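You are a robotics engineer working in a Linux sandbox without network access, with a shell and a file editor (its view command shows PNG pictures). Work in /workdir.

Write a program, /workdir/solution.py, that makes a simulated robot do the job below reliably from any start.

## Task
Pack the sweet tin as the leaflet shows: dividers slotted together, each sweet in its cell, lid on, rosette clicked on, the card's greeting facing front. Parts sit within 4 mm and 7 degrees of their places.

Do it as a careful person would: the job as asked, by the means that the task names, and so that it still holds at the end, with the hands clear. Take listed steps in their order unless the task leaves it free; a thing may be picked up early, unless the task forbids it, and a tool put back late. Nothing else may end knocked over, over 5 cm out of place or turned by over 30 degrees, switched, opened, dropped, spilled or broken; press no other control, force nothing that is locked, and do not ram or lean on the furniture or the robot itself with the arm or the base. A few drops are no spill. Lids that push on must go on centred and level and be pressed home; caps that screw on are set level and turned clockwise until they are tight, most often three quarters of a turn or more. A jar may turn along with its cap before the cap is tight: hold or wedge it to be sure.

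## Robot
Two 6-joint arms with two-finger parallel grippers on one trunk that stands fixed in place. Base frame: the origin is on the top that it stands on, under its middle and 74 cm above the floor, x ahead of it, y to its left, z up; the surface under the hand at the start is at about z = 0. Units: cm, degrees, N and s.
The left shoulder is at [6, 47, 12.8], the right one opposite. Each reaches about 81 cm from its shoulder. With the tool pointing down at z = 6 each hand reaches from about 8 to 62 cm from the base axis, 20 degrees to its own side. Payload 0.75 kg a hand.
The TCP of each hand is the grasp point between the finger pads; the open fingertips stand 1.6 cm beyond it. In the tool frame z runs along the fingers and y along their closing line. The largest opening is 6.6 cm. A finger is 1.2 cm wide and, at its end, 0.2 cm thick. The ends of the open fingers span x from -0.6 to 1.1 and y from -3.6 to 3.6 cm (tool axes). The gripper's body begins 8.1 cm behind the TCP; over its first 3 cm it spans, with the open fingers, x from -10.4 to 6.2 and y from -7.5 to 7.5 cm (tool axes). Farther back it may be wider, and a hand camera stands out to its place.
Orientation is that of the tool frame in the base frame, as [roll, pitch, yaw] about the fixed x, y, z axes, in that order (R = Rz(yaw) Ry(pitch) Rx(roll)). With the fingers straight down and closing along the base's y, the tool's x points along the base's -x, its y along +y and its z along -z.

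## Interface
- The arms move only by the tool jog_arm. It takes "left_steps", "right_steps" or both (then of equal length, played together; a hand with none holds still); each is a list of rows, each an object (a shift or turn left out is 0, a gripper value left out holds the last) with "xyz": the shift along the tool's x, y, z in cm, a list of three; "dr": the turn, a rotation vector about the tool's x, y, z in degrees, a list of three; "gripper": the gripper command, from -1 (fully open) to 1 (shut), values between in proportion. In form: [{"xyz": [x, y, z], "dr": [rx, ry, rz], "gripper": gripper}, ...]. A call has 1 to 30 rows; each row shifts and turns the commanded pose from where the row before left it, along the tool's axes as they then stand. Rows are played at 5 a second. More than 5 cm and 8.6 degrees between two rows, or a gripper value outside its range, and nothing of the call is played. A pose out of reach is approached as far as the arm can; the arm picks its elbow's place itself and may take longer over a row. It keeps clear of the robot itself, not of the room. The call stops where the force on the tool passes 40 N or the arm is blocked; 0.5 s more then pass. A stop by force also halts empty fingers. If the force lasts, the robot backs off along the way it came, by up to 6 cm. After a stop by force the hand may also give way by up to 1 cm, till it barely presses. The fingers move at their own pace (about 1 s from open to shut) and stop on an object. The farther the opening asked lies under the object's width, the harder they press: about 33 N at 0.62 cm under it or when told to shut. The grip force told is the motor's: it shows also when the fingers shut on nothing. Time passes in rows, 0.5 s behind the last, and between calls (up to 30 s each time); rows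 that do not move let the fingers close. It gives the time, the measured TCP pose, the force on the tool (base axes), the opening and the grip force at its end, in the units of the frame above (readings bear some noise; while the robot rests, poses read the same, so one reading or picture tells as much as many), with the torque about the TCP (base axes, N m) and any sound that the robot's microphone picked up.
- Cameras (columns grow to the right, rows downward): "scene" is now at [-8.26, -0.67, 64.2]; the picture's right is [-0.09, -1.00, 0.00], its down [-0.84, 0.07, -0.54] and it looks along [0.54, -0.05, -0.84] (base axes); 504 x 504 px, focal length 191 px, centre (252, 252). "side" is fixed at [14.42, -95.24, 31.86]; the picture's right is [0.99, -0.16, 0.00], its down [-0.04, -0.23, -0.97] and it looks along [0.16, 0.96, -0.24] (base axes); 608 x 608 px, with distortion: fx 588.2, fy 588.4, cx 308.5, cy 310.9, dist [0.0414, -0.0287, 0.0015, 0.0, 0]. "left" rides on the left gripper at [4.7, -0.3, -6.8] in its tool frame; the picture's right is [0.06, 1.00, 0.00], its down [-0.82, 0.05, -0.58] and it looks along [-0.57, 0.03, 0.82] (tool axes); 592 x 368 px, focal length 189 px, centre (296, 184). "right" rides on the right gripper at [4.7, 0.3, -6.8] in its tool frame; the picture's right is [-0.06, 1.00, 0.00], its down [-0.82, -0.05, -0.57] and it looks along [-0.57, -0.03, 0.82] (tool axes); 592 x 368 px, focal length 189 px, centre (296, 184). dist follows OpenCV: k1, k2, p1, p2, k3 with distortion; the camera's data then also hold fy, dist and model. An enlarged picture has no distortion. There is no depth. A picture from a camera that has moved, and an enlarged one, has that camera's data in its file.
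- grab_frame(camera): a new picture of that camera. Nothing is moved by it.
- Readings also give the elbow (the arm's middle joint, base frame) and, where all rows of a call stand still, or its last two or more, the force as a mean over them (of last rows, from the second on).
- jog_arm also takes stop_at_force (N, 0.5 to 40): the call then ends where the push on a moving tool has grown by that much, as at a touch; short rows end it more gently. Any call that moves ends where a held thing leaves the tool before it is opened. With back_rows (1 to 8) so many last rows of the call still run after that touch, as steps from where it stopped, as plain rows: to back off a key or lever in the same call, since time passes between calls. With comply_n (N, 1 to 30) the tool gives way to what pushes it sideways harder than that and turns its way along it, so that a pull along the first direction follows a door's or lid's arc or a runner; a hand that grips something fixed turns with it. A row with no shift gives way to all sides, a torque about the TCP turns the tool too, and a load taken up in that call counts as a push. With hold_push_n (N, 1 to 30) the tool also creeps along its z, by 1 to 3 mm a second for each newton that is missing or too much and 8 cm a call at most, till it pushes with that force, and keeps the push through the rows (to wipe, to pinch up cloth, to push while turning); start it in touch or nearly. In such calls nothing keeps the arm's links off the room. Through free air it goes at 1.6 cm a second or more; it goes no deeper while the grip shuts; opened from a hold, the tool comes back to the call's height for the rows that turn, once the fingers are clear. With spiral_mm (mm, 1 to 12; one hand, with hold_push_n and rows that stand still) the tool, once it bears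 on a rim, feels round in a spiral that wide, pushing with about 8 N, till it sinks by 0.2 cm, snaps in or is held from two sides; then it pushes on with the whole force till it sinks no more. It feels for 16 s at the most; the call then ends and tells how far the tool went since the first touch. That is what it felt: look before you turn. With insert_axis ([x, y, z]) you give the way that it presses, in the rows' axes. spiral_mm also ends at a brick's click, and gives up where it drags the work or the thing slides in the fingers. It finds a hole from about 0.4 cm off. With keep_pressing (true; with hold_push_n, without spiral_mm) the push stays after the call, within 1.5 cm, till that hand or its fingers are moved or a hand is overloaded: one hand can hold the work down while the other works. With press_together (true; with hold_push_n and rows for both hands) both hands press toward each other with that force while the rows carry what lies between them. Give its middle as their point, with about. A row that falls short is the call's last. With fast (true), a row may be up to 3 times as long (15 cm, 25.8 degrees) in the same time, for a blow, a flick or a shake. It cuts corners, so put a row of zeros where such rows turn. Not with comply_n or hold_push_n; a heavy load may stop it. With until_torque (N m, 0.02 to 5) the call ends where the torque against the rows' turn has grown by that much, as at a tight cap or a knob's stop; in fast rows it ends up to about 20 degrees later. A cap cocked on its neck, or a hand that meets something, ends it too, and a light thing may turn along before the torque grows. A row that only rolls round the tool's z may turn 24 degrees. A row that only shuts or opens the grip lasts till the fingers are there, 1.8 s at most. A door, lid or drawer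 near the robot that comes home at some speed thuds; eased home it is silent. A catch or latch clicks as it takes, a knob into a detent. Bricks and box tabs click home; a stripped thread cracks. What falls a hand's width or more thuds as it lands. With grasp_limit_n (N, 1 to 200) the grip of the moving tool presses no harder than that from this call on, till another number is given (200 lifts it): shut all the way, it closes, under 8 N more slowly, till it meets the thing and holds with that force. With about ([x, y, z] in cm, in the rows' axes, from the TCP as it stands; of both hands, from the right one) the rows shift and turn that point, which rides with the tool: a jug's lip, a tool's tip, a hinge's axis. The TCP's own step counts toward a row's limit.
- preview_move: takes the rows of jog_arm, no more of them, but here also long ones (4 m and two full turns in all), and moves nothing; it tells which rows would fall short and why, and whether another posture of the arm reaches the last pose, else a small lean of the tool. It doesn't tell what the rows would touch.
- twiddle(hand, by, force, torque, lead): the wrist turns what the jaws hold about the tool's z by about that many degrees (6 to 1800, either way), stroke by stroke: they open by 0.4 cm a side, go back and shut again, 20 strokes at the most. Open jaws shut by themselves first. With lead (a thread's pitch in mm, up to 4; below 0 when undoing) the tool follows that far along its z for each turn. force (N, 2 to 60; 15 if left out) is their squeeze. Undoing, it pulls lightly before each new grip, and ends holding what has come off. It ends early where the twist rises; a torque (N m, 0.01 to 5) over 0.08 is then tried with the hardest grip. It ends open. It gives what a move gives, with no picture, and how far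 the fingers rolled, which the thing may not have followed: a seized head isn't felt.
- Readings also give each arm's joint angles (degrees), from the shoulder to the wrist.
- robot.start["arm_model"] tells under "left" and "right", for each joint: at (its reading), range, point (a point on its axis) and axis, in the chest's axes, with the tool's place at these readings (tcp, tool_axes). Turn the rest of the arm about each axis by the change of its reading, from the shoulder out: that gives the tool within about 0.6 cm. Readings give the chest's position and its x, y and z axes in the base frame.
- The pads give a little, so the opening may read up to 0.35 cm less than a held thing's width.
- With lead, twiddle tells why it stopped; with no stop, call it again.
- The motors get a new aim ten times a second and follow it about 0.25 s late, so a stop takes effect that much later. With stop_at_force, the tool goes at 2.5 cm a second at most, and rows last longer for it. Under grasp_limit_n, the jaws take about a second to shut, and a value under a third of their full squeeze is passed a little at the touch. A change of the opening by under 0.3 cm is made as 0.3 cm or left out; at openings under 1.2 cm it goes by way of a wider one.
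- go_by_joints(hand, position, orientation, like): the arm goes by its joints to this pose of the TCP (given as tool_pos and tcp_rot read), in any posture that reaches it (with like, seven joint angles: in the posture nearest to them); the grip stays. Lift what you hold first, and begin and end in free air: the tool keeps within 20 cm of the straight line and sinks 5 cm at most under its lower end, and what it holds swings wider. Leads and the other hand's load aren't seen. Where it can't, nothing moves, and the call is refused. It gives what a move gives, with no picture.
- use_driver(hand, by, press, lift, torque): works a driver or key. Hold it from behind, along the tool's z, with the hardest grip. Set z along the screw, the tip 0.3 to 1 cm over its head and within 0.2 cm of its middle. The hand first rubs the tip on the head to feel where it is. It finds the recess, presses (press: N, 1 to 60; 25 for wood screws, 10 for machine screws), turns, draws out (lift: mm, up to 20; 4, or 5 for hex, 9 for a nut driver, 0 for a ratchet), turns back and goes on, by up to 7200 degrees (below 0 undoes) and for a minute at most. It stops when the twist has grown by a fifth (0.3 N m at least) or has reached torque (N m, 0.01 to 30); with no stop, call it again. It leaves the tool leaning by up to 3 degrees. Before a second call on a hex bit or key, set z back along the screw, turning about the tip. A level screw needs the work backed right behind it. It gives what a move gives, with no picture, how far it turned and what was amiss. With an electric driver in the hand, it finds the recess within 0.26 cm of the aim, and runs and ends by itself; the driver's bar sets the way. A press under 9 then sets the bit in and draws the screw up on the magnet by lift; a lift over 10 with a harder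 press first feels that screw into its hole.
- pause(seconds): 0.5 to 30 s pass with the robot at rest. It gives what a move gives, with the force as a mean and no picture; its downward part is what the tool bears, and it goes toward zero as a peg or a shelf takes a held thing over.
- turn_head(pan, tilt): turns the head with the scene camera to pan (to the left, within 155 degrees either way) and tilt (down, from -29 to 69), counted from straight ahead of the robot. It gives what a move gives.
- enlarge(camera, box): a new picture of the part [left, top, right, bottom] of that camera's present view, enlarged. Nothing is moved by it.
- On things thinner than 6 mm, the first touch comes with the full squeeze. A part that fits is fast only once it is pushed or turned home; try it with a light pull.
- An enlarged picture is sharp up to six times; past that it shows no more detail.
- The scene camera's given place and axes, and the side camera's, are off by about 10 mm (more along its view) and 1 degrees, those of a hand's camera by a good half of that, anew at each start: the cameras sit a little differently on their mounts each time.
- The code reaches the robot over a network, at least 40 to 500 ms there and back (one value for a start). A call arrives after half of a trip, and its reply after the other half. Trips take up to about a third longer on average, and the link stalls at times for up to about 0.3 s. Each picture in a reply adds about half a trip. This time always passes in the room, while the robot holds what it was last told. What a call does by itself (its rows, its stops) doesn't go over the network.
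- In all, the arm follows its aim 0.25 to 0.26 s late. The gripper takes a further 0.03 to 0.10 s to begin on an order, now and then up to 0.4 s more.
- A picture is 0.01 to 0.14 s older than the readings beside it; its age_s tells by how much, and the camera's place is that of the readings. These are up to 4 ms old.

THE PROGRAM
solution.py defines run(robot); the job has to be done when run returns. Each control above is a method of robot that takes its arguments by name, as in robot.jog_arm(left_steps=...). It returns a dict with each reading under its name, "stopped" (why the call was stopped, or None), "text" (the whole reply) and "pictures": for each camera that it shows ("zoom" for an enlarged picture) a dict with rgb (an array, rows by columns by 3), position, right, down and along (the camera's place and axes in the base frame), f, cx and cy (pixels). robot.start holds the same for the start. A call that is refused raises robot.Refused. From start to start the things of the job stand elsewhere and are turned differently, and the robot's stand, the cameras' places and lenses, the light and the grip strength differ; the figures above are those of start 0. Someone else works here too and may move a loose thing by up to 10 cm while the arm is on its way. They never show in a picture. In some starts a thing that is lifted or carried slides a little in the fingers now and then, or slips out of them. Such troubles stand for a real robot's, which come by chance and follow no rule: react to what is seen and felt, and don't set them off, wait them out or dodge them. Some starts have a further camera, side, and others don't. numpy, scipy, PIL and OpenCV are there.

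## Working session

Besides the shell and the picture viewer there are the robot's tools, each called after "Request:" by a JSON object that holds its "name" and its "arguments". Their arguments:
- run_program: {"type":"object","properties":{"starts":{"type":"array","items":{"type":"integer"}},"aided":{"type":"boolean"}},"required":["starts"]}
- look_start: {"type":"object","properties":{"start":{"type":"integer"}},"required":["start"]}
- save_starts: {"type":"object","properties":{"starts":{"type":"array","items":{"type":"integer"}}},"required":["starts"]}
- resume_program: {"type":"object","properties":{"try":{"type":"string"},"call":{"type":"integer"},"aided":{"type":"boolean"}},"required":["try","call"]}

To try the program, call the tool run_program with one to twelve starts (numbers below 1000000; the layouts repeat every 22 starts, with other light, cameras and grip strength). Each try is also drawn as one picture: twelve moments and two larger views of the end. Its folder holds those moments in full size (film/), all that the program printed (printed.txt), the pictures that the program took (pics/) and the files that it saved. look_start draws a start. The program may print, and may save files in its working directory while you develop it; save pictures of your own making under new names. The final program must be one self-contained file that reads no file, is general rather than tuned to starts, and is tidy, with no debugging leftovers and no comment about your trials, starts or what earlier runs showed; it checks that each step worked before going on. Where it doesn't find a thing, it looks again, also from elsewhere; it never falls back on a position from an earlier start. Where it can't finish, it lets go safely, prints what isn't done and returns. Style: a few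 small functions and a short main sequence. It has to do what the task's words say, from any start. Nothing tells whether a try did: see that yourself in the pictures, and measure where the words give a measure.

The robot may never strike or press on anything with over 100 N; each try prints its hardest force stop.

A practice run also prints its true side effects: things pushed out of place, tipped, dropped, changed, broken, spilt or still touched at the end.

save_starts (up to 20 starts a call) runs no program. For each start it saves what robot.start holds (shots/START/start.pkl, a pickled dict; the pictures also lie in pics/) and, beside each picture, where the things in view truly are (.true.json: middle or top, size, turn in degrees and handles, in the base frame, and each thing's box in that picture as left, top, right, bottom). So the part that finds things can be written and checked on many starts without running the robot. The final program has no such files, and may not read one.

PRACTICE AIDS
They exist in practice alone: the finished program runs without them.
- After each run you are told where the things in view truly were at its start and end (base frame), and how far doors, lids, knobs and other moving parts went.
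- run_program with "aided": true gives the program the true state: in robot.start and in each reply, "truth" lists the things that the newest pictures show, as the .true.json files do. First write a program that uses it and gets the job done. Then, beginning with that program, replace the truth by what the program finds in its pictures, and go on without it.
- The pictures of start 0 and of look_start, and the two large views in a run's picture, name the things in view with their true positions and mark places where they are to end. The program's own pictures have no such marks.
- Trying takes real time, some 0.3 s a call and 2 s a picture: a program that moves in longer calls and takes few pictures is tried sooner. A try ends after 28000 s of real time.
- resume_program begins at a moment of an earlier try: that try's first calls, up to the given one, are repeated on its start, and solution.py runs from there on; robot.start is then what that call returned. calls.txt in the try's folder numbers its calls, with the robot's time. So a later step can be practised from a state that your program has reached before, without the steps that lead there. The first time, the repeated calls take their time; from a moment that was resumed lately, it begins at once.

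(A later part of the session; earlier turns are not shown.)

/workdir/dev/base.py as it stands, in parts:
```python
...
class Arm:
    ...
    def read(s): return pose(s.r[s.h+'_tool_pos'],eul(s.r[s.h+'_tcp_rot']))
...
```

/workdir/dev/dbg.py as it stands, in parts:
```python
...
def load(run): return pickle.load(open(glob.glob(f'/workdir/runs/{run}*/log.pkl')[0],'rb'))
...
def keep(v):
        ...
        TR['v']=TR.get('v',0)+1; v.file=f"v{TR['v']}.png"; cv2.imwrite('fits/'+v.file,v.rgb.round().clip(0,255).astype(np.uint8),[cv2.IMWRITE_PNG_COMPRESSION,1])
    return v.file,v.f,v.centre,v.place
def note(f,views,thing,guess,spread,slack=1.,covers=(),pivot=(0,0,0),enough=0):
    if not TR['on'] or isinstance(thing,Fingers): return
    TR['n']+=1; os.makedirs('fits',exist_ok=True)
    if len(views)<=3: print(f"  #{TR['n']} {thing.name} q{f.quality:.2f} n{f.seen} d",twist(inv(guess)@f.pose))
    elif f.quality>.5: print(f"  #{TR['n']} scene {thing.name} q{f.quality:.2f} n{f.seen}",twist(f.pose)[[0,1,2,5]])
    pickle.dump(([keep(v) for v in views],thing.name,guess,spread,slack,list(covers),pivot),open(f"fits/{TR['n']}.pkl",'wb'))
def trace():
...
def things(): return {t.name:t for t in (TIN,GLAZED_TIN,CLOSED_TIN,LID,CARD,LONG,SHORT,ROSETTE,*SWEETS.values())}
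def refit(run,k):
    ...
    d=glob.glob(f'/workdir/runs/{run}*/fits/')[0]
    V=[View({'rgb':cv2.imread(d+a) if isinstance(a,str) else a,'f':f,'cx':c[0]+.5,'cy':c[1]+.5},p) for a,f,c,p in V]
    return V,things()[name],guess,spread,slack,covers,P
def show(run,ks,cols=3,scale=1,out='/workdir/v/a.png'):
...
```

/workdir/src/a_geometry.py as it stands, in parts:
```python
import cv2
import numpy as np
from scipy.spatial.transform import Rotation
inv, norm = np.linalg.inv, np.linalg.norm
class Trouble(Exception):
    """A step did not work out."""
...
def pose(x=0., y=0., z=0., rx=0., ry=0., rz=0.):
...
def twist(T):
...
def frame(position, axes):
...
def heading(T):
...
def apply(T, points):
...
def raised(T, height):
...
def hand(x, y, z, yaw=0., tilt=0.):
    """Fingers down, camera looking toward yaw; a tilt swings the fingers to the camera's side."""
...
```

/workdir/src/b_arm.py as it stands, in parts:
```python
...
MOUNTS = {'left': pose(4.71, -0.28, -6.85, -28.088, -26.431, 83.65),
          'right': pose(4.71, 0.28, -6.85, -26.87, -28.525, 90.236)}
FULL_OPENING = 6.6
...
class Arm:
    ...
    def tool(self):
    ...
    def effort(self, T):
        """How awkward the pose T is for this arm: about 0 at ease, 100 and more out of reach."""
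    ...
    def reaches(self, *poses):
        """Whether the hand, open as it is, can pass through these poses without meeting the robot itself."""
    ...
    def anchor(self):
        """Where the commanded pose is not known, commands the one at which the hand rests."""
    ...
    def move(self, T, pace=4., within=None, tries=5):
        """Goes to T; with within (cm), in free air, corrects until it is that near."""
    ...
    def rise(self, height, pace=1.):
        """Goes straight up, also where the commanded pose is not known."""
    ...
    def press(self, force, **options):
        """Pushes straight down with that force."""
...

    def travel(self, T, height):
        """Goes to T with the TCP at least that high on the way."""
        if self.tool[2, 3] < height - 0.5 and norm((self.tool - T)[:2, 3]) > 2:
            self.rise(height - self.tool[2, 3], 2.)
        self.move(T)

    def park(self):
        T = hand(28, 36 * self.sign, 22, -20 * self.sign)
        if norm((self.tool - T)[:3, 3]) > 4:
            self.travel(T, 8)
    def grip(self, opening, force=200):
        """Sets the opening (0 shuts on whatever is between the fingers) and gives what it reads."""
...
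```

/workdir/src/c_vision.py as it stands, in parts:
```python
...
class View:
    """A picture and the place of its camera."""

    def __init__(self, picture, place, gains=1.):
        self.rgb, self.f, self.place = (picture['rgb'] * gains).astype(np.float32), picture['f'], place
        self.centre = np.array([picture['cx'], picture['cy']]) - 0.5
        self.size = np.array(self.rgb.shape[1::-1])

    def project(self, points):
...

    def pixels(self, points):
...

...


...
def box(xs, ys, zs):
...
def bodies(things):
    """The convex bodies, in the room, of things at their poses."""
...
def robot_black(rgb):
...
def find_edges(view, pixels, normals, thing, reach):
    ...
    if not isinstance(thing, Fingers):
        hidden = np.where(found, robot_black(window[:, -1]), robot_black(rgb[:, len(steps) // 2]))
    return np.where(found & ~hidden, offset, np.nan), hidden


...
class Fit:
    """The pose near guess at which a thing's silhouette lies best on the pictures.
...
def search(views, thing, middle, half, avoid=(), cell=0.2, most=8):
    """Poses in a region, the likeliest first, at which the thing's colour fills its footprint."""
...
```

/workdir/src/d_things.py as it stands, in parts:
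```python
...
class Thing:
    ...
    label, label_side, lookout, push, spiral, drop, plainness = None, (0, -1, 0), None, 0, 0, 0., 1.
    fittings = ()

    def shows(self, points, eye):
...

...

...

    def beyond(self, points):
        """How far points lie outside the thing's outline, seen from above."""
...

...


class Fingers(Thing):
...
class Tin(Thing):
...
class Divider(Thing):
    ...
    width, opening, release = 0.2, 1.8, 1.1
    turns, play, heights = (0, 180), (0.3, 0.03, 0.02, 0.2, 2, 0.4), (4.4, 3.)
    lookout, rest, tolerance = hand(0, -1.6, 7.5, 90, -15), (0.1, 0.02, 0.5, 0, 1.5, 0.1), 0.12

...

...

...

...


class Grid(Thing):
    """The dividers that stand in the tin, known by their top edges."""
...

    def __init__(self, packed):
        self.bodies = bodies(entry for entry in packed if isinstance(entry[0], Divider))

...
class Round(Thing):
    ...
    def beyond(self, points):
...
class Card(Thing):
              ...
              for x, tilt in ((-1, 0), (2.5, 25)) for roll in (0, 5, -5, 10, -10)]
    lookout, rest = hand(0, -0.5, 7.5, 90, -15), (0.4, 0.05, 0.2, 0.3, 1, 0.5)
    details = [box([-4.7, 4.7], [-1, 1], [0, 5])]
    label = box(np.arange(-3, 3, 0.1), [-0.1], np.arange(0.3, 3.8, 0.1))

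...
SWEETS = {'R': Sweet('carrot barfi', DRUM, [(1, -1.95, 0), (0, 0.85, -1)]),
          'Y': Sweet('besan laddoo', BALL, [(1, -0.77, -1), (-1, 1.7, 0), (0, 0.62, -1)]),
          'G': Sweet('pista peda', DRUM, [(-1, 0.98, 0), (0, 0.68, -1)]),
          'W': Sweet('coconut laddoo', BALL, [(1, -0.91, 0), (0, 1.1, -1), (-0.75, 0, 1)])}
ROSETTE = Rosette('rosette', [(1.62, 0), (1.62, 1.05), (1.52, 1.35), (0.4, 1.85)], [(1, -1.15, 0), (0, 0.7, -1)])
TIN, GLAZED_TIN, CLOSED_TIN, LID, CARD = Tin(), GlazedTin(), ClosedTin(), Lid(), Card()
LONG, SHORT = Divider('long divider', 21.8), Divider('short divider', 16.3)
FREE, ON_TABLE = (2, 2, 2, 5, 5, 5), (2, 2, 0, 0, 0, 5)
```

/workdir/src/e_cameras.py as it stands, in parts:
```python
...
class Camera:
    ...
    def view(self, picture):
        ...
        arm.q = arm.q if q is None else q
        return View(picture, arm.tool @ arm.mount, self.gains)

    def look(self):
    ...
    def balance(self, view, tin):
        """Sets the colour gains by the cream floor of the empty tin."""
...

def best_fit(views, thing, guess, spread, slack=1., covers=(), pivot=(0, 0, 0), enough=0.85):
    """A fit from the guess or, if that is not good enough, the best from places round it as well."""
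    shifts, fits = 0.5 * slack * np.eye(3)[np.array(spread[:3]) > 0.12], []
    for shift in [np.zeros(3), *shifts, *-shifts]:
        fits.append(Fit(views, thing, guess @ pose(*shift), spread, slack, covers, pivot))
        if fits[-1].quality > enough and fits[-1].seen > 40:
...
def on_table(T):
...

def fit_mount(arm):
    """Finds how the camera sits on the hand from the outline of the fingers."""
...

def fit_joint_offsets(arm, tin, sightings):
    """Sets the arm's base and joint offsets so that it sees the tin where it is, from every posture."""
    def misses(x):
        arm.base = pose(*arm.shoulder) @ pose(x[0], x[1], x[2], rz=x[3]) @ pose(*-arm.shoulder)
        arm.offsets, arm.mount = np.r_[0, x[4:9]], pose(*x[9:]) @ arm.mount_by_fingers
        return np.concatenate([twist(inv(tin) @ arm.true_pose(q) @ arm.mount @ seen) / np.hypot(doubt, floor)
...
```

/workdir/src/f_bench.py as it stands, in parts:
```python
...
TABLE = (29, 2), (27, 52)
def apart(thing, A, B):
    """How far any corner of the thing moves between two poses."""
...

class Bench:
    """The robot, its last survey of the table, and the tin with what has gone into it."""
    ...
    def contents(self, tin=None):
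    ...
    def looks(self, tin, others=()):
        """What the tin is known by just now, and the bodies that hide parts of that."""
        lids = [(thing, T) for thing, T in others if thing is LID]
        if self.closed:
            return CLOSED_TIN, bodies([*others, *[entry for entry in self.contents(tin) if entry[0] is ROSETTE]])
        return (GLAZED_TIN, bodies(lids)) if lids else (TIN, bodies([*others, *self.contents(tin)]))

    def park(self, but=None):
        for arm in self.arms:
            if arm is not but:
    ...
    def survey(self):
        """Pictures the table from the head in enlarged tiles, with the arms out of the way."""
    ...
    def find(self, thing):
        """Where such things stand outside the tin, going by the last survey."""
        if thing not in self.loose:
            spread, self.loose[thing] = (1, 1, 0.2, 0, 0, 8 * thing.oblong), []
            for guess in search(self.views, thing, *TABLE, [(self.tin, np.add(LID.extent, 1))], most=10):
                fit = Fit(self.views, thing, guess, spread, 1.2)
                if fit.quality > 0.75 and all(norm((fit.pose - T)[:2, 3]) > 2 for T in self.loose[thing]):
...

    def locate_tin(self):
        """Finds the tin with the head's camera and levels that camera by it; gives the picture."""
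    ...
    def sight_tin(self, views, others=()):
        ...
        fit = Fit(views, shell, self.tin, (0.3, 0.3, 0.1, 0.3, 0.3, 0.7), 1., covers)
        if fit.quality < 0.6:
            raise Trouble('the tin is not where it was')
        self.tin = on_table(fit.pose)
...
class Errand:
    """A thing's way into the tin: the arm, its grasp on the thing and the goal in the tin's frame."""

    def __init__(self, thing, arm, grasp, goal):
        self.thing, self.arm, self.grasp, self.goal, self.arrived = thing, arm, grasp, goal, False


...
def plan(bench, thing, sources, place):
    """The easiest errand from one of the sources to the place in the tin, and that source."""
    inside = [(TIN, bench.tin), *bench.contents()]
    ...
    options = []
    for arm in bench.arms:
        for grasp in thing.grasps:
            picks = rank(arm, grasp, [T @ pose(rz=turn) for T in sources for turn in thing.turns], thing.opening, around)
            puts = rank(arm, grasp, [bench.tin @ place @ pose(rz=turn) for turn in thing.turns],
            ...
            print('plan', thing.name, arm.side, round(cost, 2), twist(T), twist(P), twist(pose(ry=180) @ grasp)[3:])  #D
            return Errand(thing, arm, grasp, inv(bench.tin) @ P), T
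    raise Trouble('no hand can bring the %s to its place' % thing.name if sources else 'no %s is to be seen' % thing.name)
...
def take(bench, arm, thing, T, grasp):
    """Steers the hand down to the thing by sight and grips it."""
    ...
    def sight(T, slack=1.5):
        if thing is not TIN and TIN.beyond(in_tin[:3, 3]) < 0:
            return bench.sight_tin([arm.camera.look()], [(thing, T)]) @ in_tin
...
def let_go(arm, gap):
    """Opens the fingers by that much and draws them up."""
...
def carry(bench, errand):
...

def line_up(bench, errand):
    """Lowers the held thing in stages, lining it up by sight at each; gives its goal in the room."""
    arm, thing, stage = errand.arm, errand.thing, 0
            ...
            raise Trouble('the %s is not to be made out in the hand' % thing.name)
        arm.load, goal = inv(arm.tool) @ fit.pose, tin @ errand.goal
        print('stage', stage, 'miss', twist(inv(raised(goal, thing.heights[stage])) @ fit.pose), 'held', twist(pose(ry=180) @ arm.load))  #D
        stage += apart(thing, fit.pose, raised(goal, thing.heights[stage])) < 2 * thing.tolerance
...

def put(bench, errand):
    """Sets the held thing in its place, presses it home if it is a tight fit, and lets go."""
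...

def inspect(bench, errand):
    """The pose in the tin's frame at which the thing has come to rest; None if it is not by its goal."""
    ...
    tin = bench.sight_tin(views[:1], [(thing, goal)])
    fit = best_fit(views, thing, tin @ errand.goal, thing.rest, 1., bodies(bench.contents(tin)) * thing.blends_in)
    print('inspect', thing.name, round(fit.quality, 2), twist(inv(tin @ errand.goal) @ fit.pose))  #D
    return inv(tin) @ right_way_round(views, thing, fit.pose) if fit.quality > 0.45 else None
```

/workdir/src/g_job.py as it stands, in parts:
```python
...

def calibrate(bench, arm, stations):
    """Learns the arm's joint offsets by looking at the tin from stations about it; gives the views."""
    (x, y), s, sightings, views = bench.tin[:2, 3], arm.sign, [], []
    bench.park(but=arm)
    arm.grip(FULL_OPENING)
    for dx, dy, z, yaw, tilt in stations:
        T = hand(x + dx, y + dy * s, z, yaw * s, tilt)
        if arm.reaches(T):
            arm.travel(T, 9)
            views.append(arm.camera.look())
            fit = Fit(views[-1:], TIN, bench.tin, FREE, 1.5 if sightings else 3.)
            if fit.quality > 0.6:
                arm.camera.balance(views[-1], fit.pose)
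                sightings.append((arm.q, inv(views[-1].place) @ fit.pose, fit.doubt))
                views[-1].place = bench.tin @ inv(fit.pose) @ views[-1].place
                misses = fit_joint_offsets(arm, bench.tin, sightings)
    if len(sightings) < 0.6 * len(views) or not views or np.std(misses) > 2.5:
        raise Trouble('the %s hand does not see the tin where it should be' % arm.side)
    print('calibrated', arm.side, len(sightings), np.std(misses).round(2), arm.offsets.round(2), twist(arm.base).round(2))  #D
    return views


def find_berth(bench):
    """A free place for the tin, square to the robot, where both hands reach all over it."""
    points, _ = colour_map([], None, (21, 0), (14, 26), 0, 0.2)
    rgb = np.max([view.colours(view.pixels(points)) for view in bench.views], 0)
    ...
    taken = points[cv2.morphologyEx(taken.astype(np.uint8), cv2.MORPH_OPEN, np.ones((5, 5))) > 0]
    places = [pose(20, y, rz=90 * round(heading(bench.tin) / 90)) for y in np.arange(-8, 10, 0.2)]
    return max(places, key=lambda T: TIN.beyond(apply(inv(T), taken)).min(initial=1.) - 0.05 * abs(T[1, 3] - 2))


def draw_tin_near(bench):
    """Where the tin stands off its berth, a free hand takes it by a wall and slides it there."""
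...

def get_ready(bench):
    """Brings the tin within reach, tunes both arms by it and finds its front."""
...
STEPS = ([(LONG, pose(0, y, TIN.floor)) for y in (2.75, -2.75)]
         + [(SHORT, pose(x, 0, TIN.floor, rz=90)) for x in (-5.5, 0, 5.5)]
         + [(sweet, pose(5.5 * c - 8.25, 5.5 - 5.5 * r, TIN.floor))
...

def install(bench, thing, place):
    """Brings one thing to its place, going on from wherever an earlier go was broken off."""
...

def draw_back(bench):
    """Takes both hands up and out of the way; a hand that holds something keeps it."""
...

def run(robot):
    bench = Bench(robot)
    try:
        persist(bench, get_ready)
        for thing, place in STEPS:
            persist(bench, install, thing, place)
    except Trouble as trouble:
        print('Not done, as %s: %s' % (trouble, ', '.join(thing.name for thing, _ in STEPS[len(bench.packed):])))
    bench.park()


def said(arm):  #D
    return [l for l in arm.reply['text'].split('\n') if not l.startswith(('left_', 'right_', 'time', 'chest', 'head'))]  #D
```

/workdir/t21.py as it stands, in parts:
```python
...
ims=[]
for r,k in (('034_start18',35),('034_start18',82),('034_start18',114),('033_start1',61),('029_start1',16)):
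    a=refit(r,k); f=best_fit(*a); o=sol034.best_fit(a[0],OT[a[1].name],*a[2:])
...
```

View /workdir/v/a.png

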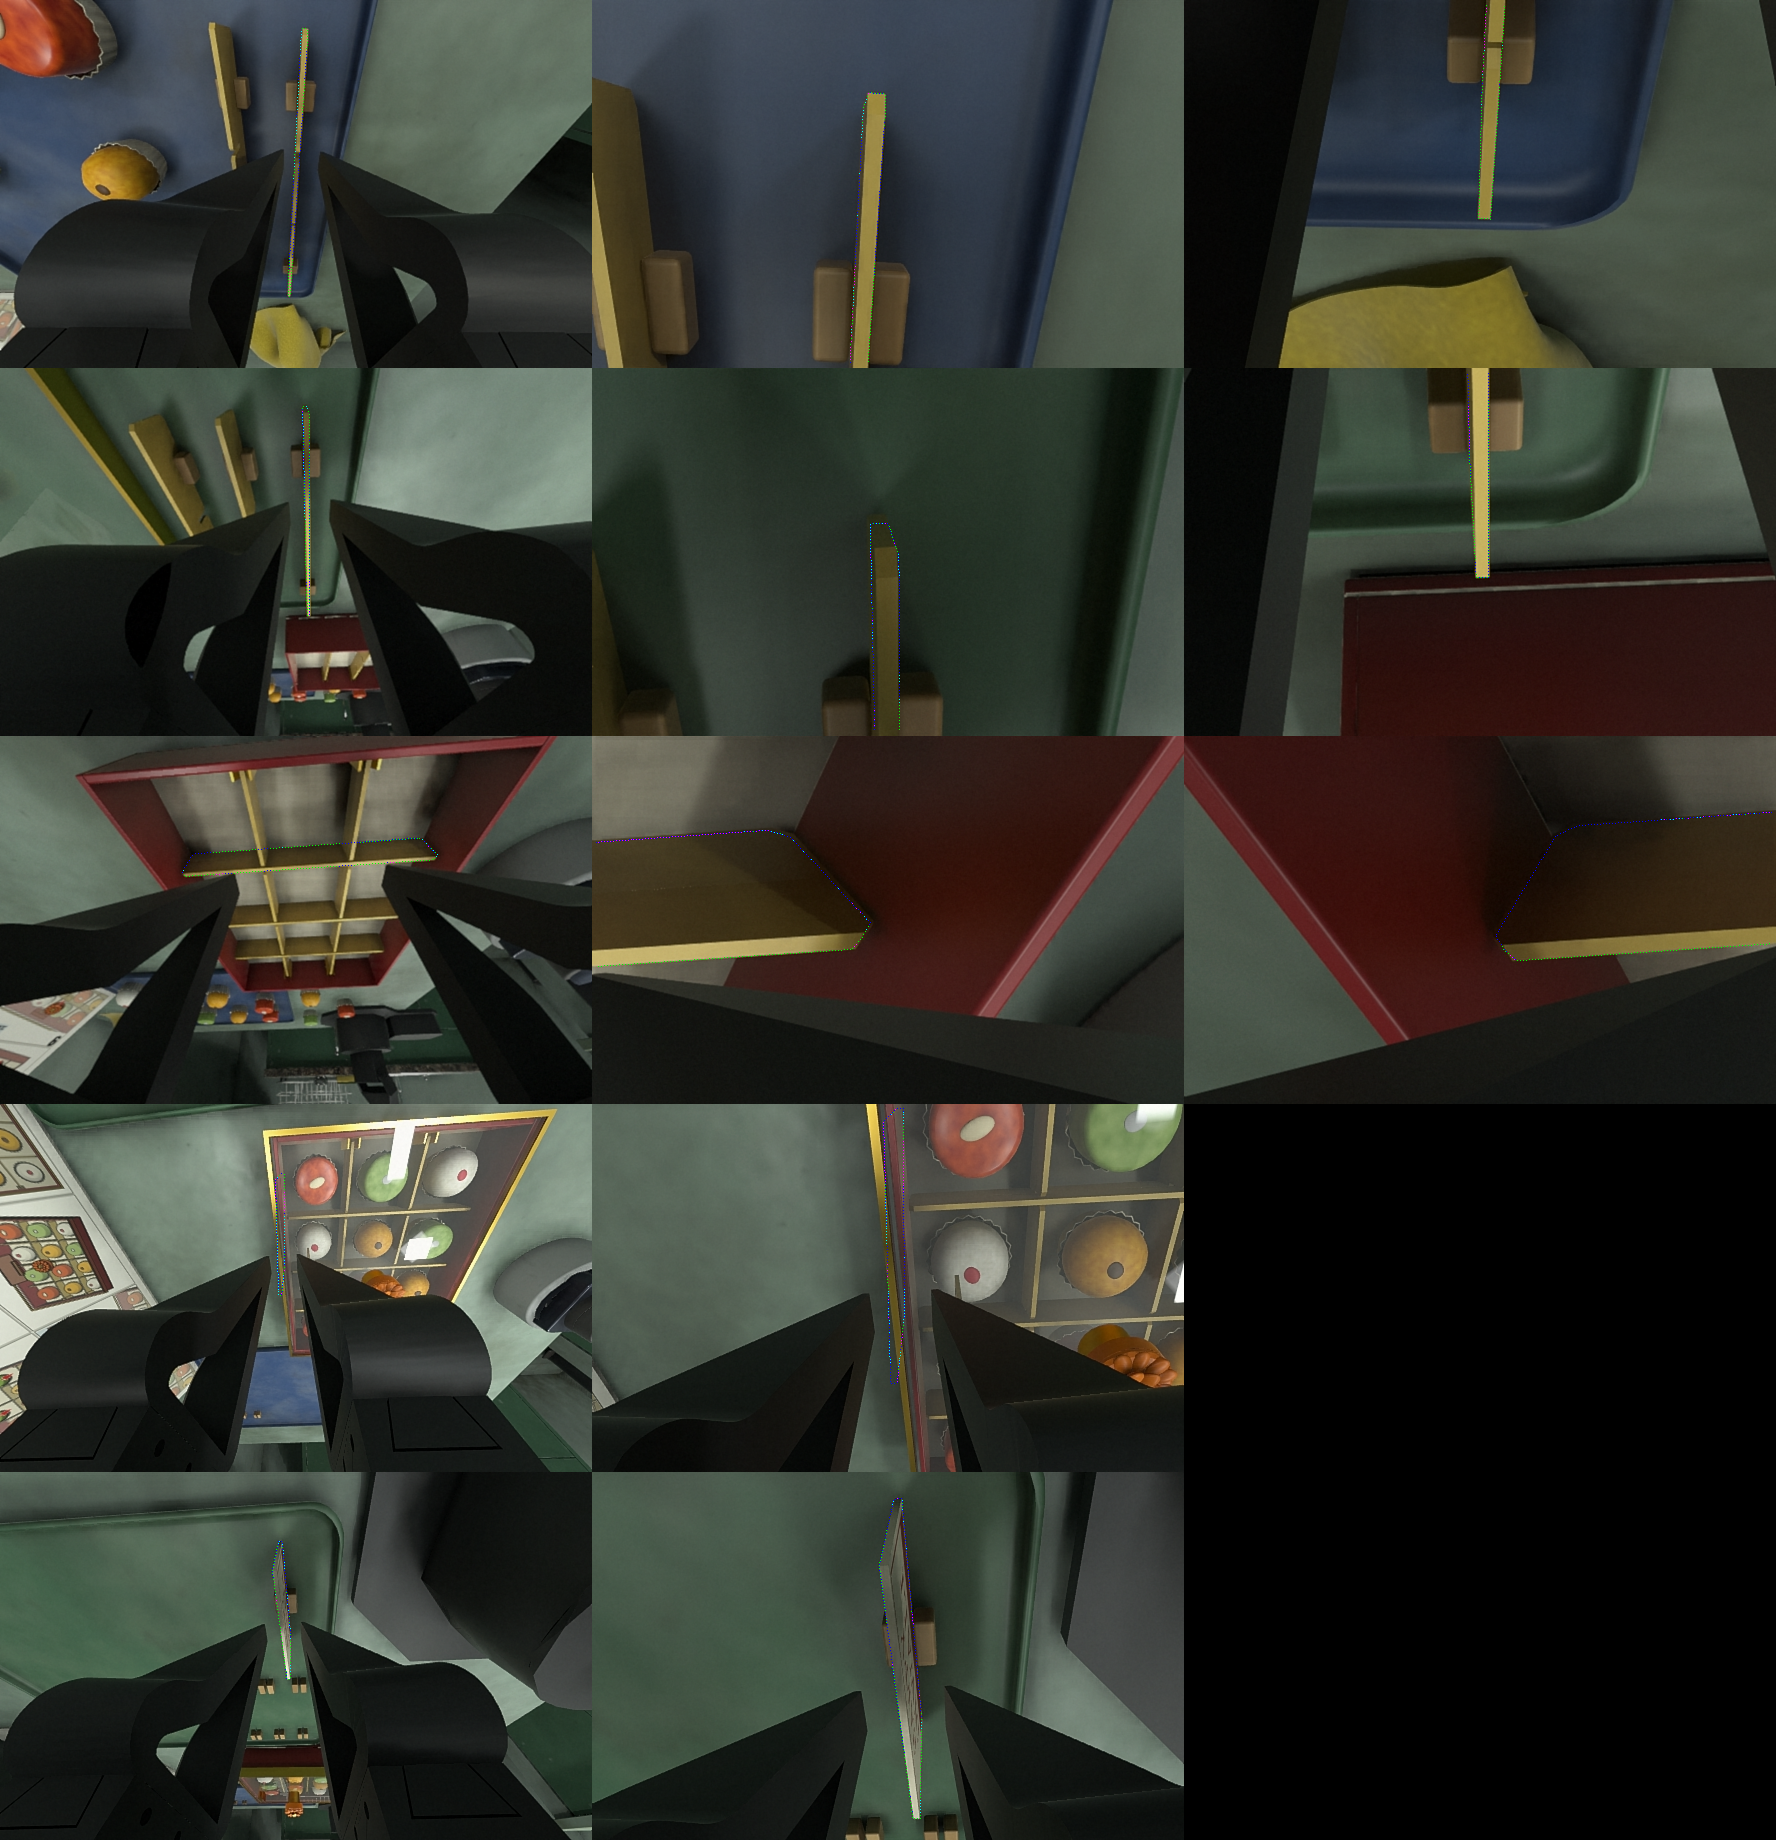

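```bash
cd /workdir && python - <<'E'
def sub(p,*pairs):
    s=open(p).read()
    for a,b in pairs:
        assert s.count(a)==1,(p,a,s.count(a))
        s=s.replace(a,b)
    open(p,'w').write(s)
def cut(p,a,b,new):
    s=open(p).read(); i=s.index(a); j=s.index(b,i) if b else len(s)
    open(p,'w').write(s[:i]+new+s[j:])

sub('src/c_vision.py',
('''    """A picture and the place of its camera."""

    def __init__(self, picture, place, gains=1.):''','''    """A picture, the place of its camera, and the first row in which the robot may hide things."""

    def __init__(self, picture, place, gains=1.):'''),
('''        self.size = np.array(self.rgb.shape[1::-1])
''','''        self.size, self.robot_row = np.array(self.rgb.shape[1::-1]), 0
'''),
('''        hidden = np.where(found, robot_black(window[:, -1]), robot_black(rgb[:, len(steps) // 2]))
''','''        hidden = np.where(found, robot_black(window[:, -1]), robot_black(rgb[:, len(steps) // 2]))
        hidden &= pixels[:, 1] + found * offset * normals[:, 1] > view.robot_row
'''))

sub('src/e_cameras.py',
('''        return View(picture, arm.tool @ arm.mount, self.gains)
''','''        view = View(picture, arm.tool @ arm.mount, self.gains)
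        view.robot_row = view.pixels(apply(arm.tool, box([1.2], [-3.5, 3.5], [1.7])))[:, 1].min()
        return view
'''))
cut('src/e_cameras.py','def fit_mount','def fit_joint_offsets','''def fit_mount(arm, view):
    """How the camera sits on the hand, going by the outline of the fingers; None if that is not clear."""
    fit = best_fit([view], Fingers(arm.opening), view.place @ inv(MOUNTS[arm.side]), (0.5, 0.5, 0.5, 0.12, 0.12, 0.12), 1.1)
    return twist(inv(fit.pose) @ view.place @ inv(MOUNTS[arm.side])) if fit.quality > 0.85 else None


''')
sub('src/e_cameras.py',
('def fit_joint_offsets(arm, tin, sightings):','def fit_joint_offsets(arm, mount, tin, sightings):'),
('pose(*x[9:]) @ arm.mount_by_fingers','pose(*x[9:]) @ pose(*mount) @ MOUNTS[arm.side]'),
('''def best_fit(views, thing, guess, spread, slack=1., covers=(), pivot=(0, 0, 0), enough=0.85):
    """A fit from the guess or, if that is not good enough, the best from places round it as well."""
    shifts, fits = 0.5 * slack * np.eye(3)[np.array(spread[:3]) > 0.12], []
    for shift in [np.zeros(3), *shifts, *-shifts]:
''','''def best_fit(views, thing, guess, spread, slack=1., covers=(), pivot=(0, 0, 0), enough=0.85, also=()):
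    """A fit from the guess or, if that is not good enough, the best from poses round it as well."""
    shifts, fits = 0.5 * slack * np.eye(3)[np.array(spread[:3]) > 0.12], []
    for shift in [np.zeros(3), *shifts, *-shifts, *also]:
'''))

sub('src/d_things.py',
("    fittings = ()\n","    fittings, hitches = (), ()\n"),
("turns, play, heights = (0, 180), (0.3, 0.03, 0.02, 0.2, 2, 0.4), (4.4, 3.)","turns, play, heights = (0, 180), (0.3, 0.03, 0.02, 0.1, 0.3, 0.2), (4.4, 3.)\n    hitches = [(0, 0, 1.2), (0, 0, 2.3), (0, 0, 1.1, 0, 6), (0, 0, 1.1, 0, -6), (0, 0, 2, 0, 11), (0, 0, 2, 0, -11)]"),
("    lookout, rest = hand(0, -0.5, 7.5, 90, -15), (0.4, 0.05, 0.2, 0.3, 1, 0.5)\n","    lookout, rest, hitches = hand(0, -0.5, 7.5, 90, -15), (0.4, 0.05, 0.2, 0.3, 1, 0.5), [(0, 0, 1.2)]\n"))

sub('src/b_arm.py',
('''    def travel(self, T, height):
        """Goes to T with the TCP at least that high on the way."""
        if self.tool[2, 3] < height - 0.5 and norm((self.tool - T)[:2, 3]) > 2:
            self.rise(height - self.tool[2, 3], 2.)
        self.move(T)

    def park(self):
        T = hand(28, 36 * self.sign, 22, -20 * self.sign)
''','''    def travel(self, T, height):
        """Goes to T with the TCP at least that high on the way, and gently if it holds something."""
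        if self.tool[2, 3] < height - 0.5 and norm((self.tool - T)[:2, 3]) > 2:
            self.rise(height - self.tool[2, 3], 2.)
        self.move(T, 4. if self.load is None else 2.)

    def park(self):
        T = hand(28, 36 * self.sign, 22 if self.load is None else 12, -20 * self.sign)
'''))

sub('src/f_bench.py',
('''        lids = [(thing, T) for thing, T in others if thing is LID]
        if self.closed:
            return CLOSED_TIN, bodies([*others, *[entry for entry in self.contents(tin) if entry[0] is ROSETTE]])
        return (GLAZED_TIN, bodies(lids)) if lids else (TIN, bodies([*others, *self.contents(tin)]))
''','''        if self.closed:
            return CLOSED_TIN, bodies([*others, *those(Rosette, self.contents(tin))])
        if those(Lid, others):
            return GLAZED_TIN, bodies(others)
        return Tin(Grid(those(Divider, self.packed))), bodies([*others, *those(Sweet, self.contents(tin))])
'''),
('''class Bench:''','''def those(kind, things):
    return [(thing, T) for thing, T in things if isinstance(thing, kind)]


class Bench:'''),
('''        """Where such things stand outside the tin, going by the last survey."""
        if thing not in self.loose:
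            spread, self.loose[thing] = (1, 1, 0.2, 0, 0, 8 * thing.oblong), []
            for guess in search(self.views, thing, *TABLE, [(self.tin, np.add(LID.extent, 1))], most=10):
''','''        """Where such things stand that are not packed yet, going by the last survey."""
        if thing not in self.loose:
            spread, self.loose[thing] = (1, 1, 0.2, 0, 0, 8 * thing.oblong), []
            avoid = [(T, (5, 5)) for _, T in those(Sweet, self.contents())]
            if not isinstance(thing, Sweet):
                avoid = [(self.tin, np.add(LID.extent, 1))]
            for guess in search(self.views, thing, *TABLE, avoid, most=10):
'''),
('''    def locate_tin(self):''','''    def holds(self, T):
        """Whether the pose T lies in or over the tin."""
        return TIN.beyond((inv(self.tin) @ T)[:3, 3]) < 0

    def locate_tin(self):'''),
("        if fit.quality < 0.6:\n            raise Trouble('the tin is not where it was')","        if fit.weakest < 0.33:\n            raise Trouble('the tin is not where it was')"),
('''    """A thing's way into the tin: the arm, its grasp on the thing and the goal in the tin's frame."""

    def __init__(self, thing, arm, grasp, goal):
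        self.thing, self.arm, self.grasp, self.goal, self.arrived = thing, arm, grasp, goal, False
''','''    """A thing's way from its source to its goal (in the tin's frame), the arm and its grasp on the thing."""

    def __init__(self, thing, source, goal, arm, grasp):
        self.thing, self.source, self.goal, self.arm, self.grasp = thing, source, goal, arm, grasp
        self.arrived = False
'''),
('''to the place in the tin, and that source."""''','''to the place in the tin."""'''),
("return Errand(thing, arm, grasp, inv(bench.tin) @ P), T","return Errand(thing, T, inv(bench.tin) @ P, arm, grasp)"),
("        if thing is not TIN and TIN.beyond(in_tin[:3, 3]) < 0:","        if thing is not TIN and thing.blends_in and bench.holds(T):"),
('''def line_up(bench, errand):
    """Lowers the held thing in stages, lining it up by sight at each; gives its goal in the room."""''','''def line_up(bench, errand, nudge):
    """Lowers the held thing in stages, lining it up by sight at each; gives its goal in the room."""'''),
("arm.load, goal = inv(arm.tool) @ fit.pose, tin @ errand.goal\n","arm.load, goal = inv(arm.tool) @ fit.pose, tin @ errand.goal @ pose(y=nudge)\n"),
("    fit = best_fit(views, thing, tin @ errand.goal, thing.rest, 1., bodies(bench.contents(tin)) * thing.blends_in)\n","    covers = bodies(bench.contents(tin)) * thing.blends_in\n    fit = best_fit(views, thing, tin @ errand.goal, thing.rest, 1., covers, enough=0.75, also=thing.hitches)\n"),
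("if fit.quality > 0.45 else None","if fit.quality > 0.4 else None"))
cut('src/f_bench.py','def put(','def inspect(','''def goes_in(arm, thing, goal):
    """Lowers the lined-up thing the rest of the way, unless it catches on something."""
    steps = int(thing.heights[-1] / 1.7) + 1
    for height in np.linspace(thing.heights[-1], thing.drop, steps + 1)[1:]:
        T = raised(goal, height) @ inv(arm.load)
        arm.move(T, 0.6)
        print('down', twist(inv(goal) @ arm.tool @ arm.load), arm.reply[arm.side + '_ft_force'])  #D
        if not thing.push and (arm.tool - T)[2, 3] > 0.6:
            arm.rise(2.5, 0.7)
            return False
    if thing.push:
        arm.press(thing.push, **({'spiral_mm': thing.spiral} if thing.spiral else {}))
        print('pressed', twist(inv(goal) @ arm.tool @ arm.load), arm.reply[arm.side + '_ft_force'], said(arm))  #D
        arm.anchor()
    elif norm((arm.tool - T)[:3, 3]) > thing.tolerance:
        arm.move(T, 0.6, 0.7 * thing.tolerance, 3)
    return True


def put(bench, errand):
    """Sets the held thing in its place, presses it home if it is a tight fit, and lets go."""
    arm, thing = errand.arm, errand.thing
    carry(bench, errand)
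    errand.arrived = True
    if not any(goes_in(arm, thing, line_up(bench, errand, nudge)) for nudge in (0, 0.2, -0.2)):
        raise Trouble('the %s does not go in' % thing.name)
    let_go(arm, thing.release)


''')
sub('src/d_things.py',('''    def __init__(self, packed):
        self.bodies = bodies(entry for entry in packed if isinstance(entry[0], Divider))''','''    def __init__(self, dividers):
        self.bodies = bodies(dividers)'''))

cut('src/g_job.py','def calibrate','def find_berth','''def calibrate(bench, arm, stations):
    """Learns the arm's camera mount and joint offsets by looking at the tin from stations; gives the views."""
    (x, y), s, mounts, sightings, views = bench.tin[:2, 3], arm.sign, [], [], []
    bench.park(but=arm)
    arm.grip(FULL_OPENING)
    for dx, dy, z, yaw, tilt in stations:
        T = hand(x + dx, y + dy * s, z, yaw * s, tilt)
        if arm.reaches(T):
            arm.travel(T, 9)
            view = arm.camera.look()
            views.append(view)
            mounts += [mount for mount in [fit_mount(arm, view)] if mount is not None]
            fit = Fit([view], TIN, bench.tin, FREE, 1.5 if sightings else 3.)
            if mounts and fit.quality > 0.6:
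                arm.camera.balance(view, fit.pose)
                sightings.append((arm.q, inv(view.place) @ fit.pose, fit.doubt))
                view.place = bench.tin @ inv(fit.pose) @ view.place
                misses = fit_joint_offsets(arm, np.median(mounts, 0), bench.tin, sightings)
    if len(sightings) < 0.6 * len(views) or not views or np.std(misses) > 2.5:
        raise Trouble('the %s hand does not see the tin where it should be' % arm.side)
    print('calibrated', arm.side, len(sightings), np.std(misses).round(2), arm.offsets.round(2), twist(arm.base).round(2), len(mounts), np.median(mounts, 0), np.ptp(mounts, axis=0)[:3])  #D
    return views


''')
sub('src/g_job.py',
('''    places = [pose(20, y, rz=90 * round(heading(bench.tin) / 90)) for y in np.arange(-8, 10, 0.2)]
''','''    quarters = round(heading(bench.tin) / 90)
    places = [pose(20 if quarters % 2 else 22, y, rz=90 * quarters) for y in np.arange(-8, 10, 0.2)]
'''),
('''    for arm in bench.arms:
        fit_mount(arm)
''',''),
("for x in (-5.5, 0, 5.5)]","for x in (-5.5, 5.5, 0)]"))
cut('src/g_job.py','def draw_tin_near','def get_ready','''def wall_grasp(bench, goal):
    """A free hand and its grasp on a wall of the tin, by which it can slide the tin to goal."""
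    walls = [pose(rz=90 * k) @ pose(x=(TIN.extent[k % 2] - TIN.wall) / 2) for k in range(4)]
    grasps = [wall @ hand(0, 0, TIN.height + 0.4, yaw) for wall in walls for yaw in (-90, 90)]
    options = [(arm.effort(bench.tin @ G) + arm.effort(goal @ G) + 0.1 * (bench.tin @ G)[0, 3], arm, G)
               for arm in bench.arms if arm.load is None for G in grasps]
    for cost, arm, grasp in sorted(options, key=lambda option: option[0]):
        arm.grip(TIN.opening)
        if cost < 100 and arm.reaches(raised(bench.tin @ grasp, 4), bench.tin @ grasp, goal @ grasp):
            return arm, grasp
    return None, None


def draw_tin_near(bench):
    """Where the tin stands off its berth, a free hand takes it by a wall and slides it there."""
    goal = find_berth(bench)
    print('tin', twist(bench.tin), 'berth', twist(goal))  #D
    if bench.closed or apart(TIN, bench.tin, goal) < 3:
        return
    arm, grasp = wall_grasp(bench, goal)
    if arm is None:
        return
    if not bench.ready:
        calibrate(bench, arm, FAR_STATIONS)
    take(bench, arm, TIN, bench.tin, grasp)
    arm.load, start = None, on_table(arm.tool @ inv(grasp))
    for share in (0.3, 0.65, 1):
        arm.move(start @ pose(*share * twist(inv(start) @ goal)) @ grasp, 1.5, 0.3 if share == 1 else None)
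    let_go(arm, TIN.opening)
    bench.locate_tin()


''')
cut('src/g_job.py','def install','def draw_back','''def sources(bench, thing):
    """Where to fetch such a thing from; one that has strayed into the tin comes first."""
    needed = sum(other is thing for other, _ in STEPS[len(bench.packed):])
    if len(bench.find(thing)) < needed:
        bench.survey()
    found = bench.find(thing)
    if len(found) < needed and bench.errand and bench.errand.arrived:
        raise Trouble('a %s has gone astray' % thing.name)
    return [T for T in found if bench.holds(T)] or found


def install(bench, thing, place):
    """Brings one thing to its place, going on from wherever an earlier go was broken off."""
    for _ in range(4):
        errand = bench.errand
        if errand is None or errand.arm.load is None:
            found = inspect(bench, errand) if errand and errand.arrived else None
            if found is not None and seated(errand, found):
                bench.packed.append((thing, errand.goal))
                bench.errand = None
                return
            errand = bench.errand = plan(bench, thing, sources(bench, thing) if found is None else [bench.tin @ found], place)
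            errand.arrived = found is not None
            bench.loose[thing] = [T for T in bench.find(thing) if norm((T - errand.source)[:2, 3]) > 1]
            take(bench, errand.arm, thing, errand.source, errand.grasp)
        put(bench, errand)
    raise Trouble('the %s does not sit right' % thing.name)


def put_back(bench):
    """Sets down what a hand still holds where it was taken from."""
    errand = bench.errand
    if errand and errand.arm.load is not None:
        arm, T = errand.arm, errand.source @ inv(errand.arm.load)
        arm.travel(raised(T, 6), 9)
        with suppress(Trouble):
            arm.move(T, 0.6)
        let_go(arm, errand.thing.release)


''')
cut('src/g_job.py','def run(robot)','def said','''def run(robot):
    bench = Bench(robot)
    try:
        persist(bench, get_ready)
        for thing, place in STEPS:
            persist(bench, install, thing, place)
    except Trouble as trouble:
        print('Not done, as %s: %s' % (trouble, ', '.join(thing.name for thing, _ in STEPS[len(bench.packed):])))
    for step in (put_back, draw_back, draw_back):
        with suppress(Trouble, robot.Refused):
            step(bench)


''')
sub('src/a_geometry.py',("import cv2\n","from contextlib import suppress\n\nimport cv2\n"))
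sub('dev/dbg.py',
("def note(f,views,thing,guess,spread,slack=1.,covers=(),pivot=(0,0,0),enough=0):","def note(f,views,thing,guess,spread,slack=1.,covers=(),pivot=(0,0,0),enough=0,also=()):"),
('q{f.quality:.2f} n{f.seen} d"','q{f.quality:.2f} w{f.weakest:.2f} n{f.seen} d"'),
("    return v.file,v.f,v.centre,v.place\n","    return v.file,v.f,v.centre,v.place,v.robot_row\n"),
("thing.name,guess,spread,slack,list(covers),pivot),open","thing.name if not thing.fittings else thing.fittings[0].bodies,guess,spread,slack,list(covers),pivot),open"),
("""    V=[View({'rgb':cv2.imread(d+a) if isinstance(a,str) else a,'f':f,'cx':c[0]+.5,'cy':c[1]+.5},p) for a,f,c,p in V]
    return V,things()[name],guess""","""    W=V; V=[View({'rgb':cv2.imread(d+a) if isinstance(a,str) else a,'f':f,'cx':c[0]+.5,'cy':c[1]+.5},p) for a,f,c,p,*_ in V]
    for v,w in zip(V,W): v.robot_row=w[4] if len(w)>4 else 0
    if isinstance(name,str): th=things()[name]
    else: th=Tin(Grid([])); th.fittings[0].bodies=name
    return V,th,guess"""))
E
python build.py && python - <<'E'
import sys; sys.path.insert(0,'dev')
from dbg import *
# weakest for closed/glazed tin, mount fit, in-tin sweet search, hitch
for r in ('026_start1','029_start1','033_start1','028_start1'):
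    out=[]
    for fn in sorted(glob.glob(f'runs/{r}/fits/*.pkl')):
        k=int(fn.split('/')[-1][:-4])
        try: a=refit(r,k)
        except Exception: continue
        if a[1] in (CLOSED_TIN,GLAZED_TIN) and a[3][0]==.3: f=Fit(*a); out.append((a[1].name[:6],k,round(float(f.weakest),2),round(float(f.quality),2)))
    print(r,out)
a=refit('034_start3',87); f=best_fit(*a,enough=.75,also=SHORT.hitches); print('hitch',f.quality,twist(inv(a[2])@f.pose))
a=refit('034_start18',114); f=best_fit(*a,enough=.75,also=SHORT.hitches); print('hitch',f.quality,twist(inv(a[2])@f.pose))
b=pickle.load(open('runs/034_start0/state_s15.pkl','rb'))[0]; T=things()
b.packed=[(T[t.name],p) for t,p in b.packed]; b.views=refit('034_start0',314)[0]
for th in (*SWEETS.values(),ROSETTE):
    b.loose={}; print(th.name,[twist(T)[:3] for T in b.find(th)])
b.packed=b.packed[:5]
for th in SWEETS.values():
    b.loose={}; print(th.name,[twist(inv(b.tin)@T)[:3] for T in b.find(th)])
E
```

```text
026_start1 []
029_start1 [('closed', 22, 0.86, 0.97), ('closed', 24, 0.87, 0.99), ('closed', 26, 0.88, 0.96), ('closed', 28, 0.81, 0.94), ('closed', 5, 0.74, 0.83), ('closed', 7, 0.71, 0.8), ('closed', 9, 0.77, 0.84)]
033_start1 [('closed', 22, 0.71, 0.83), ('closed', 24, 0.8, 0.9), ('closed', 26, 0.72, 0.92), ('closed', 28, 0.9, 1.0), ('closed', 30, 0.87, 0.99)]
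028_start1 []
hitch 0.5548668481939169 [-0.43 -0.04  1.89 -0.01  0.85 -0.07]
hitch 0.5869606667870063 [-0.   -0.11 -0.02 -0.    0.24  0.04]
carrot barfi []
besan laddoo []
pista peda []
coconut laddoo [array([28.7 , 15.72,  0.17])]
rosette [array([ 25.94, -42.59,   0.09])]
carrot barfi [array([8.19, 5.59, 0.19]), array([-8.54,  5.37,  0.22]), array([-2.91, -0.18,  0.3 ])]
besan laddoo [array([ 2.83, -0.2 ,  0.32]), array([-2.92, -5.73,  0.58]), array([-8.51, -0.08,  0.26])]
pista peda [array([ 8.12,  0.05, -0.  ]), array([ 2.58, -5.59,  0.2 ]), array([-2.92,  5.56, -0.03])]
coconut laddoo [array([-17.24,   8.64,   0.17]), array([ 2.75,  5.58, -0.06])]
```

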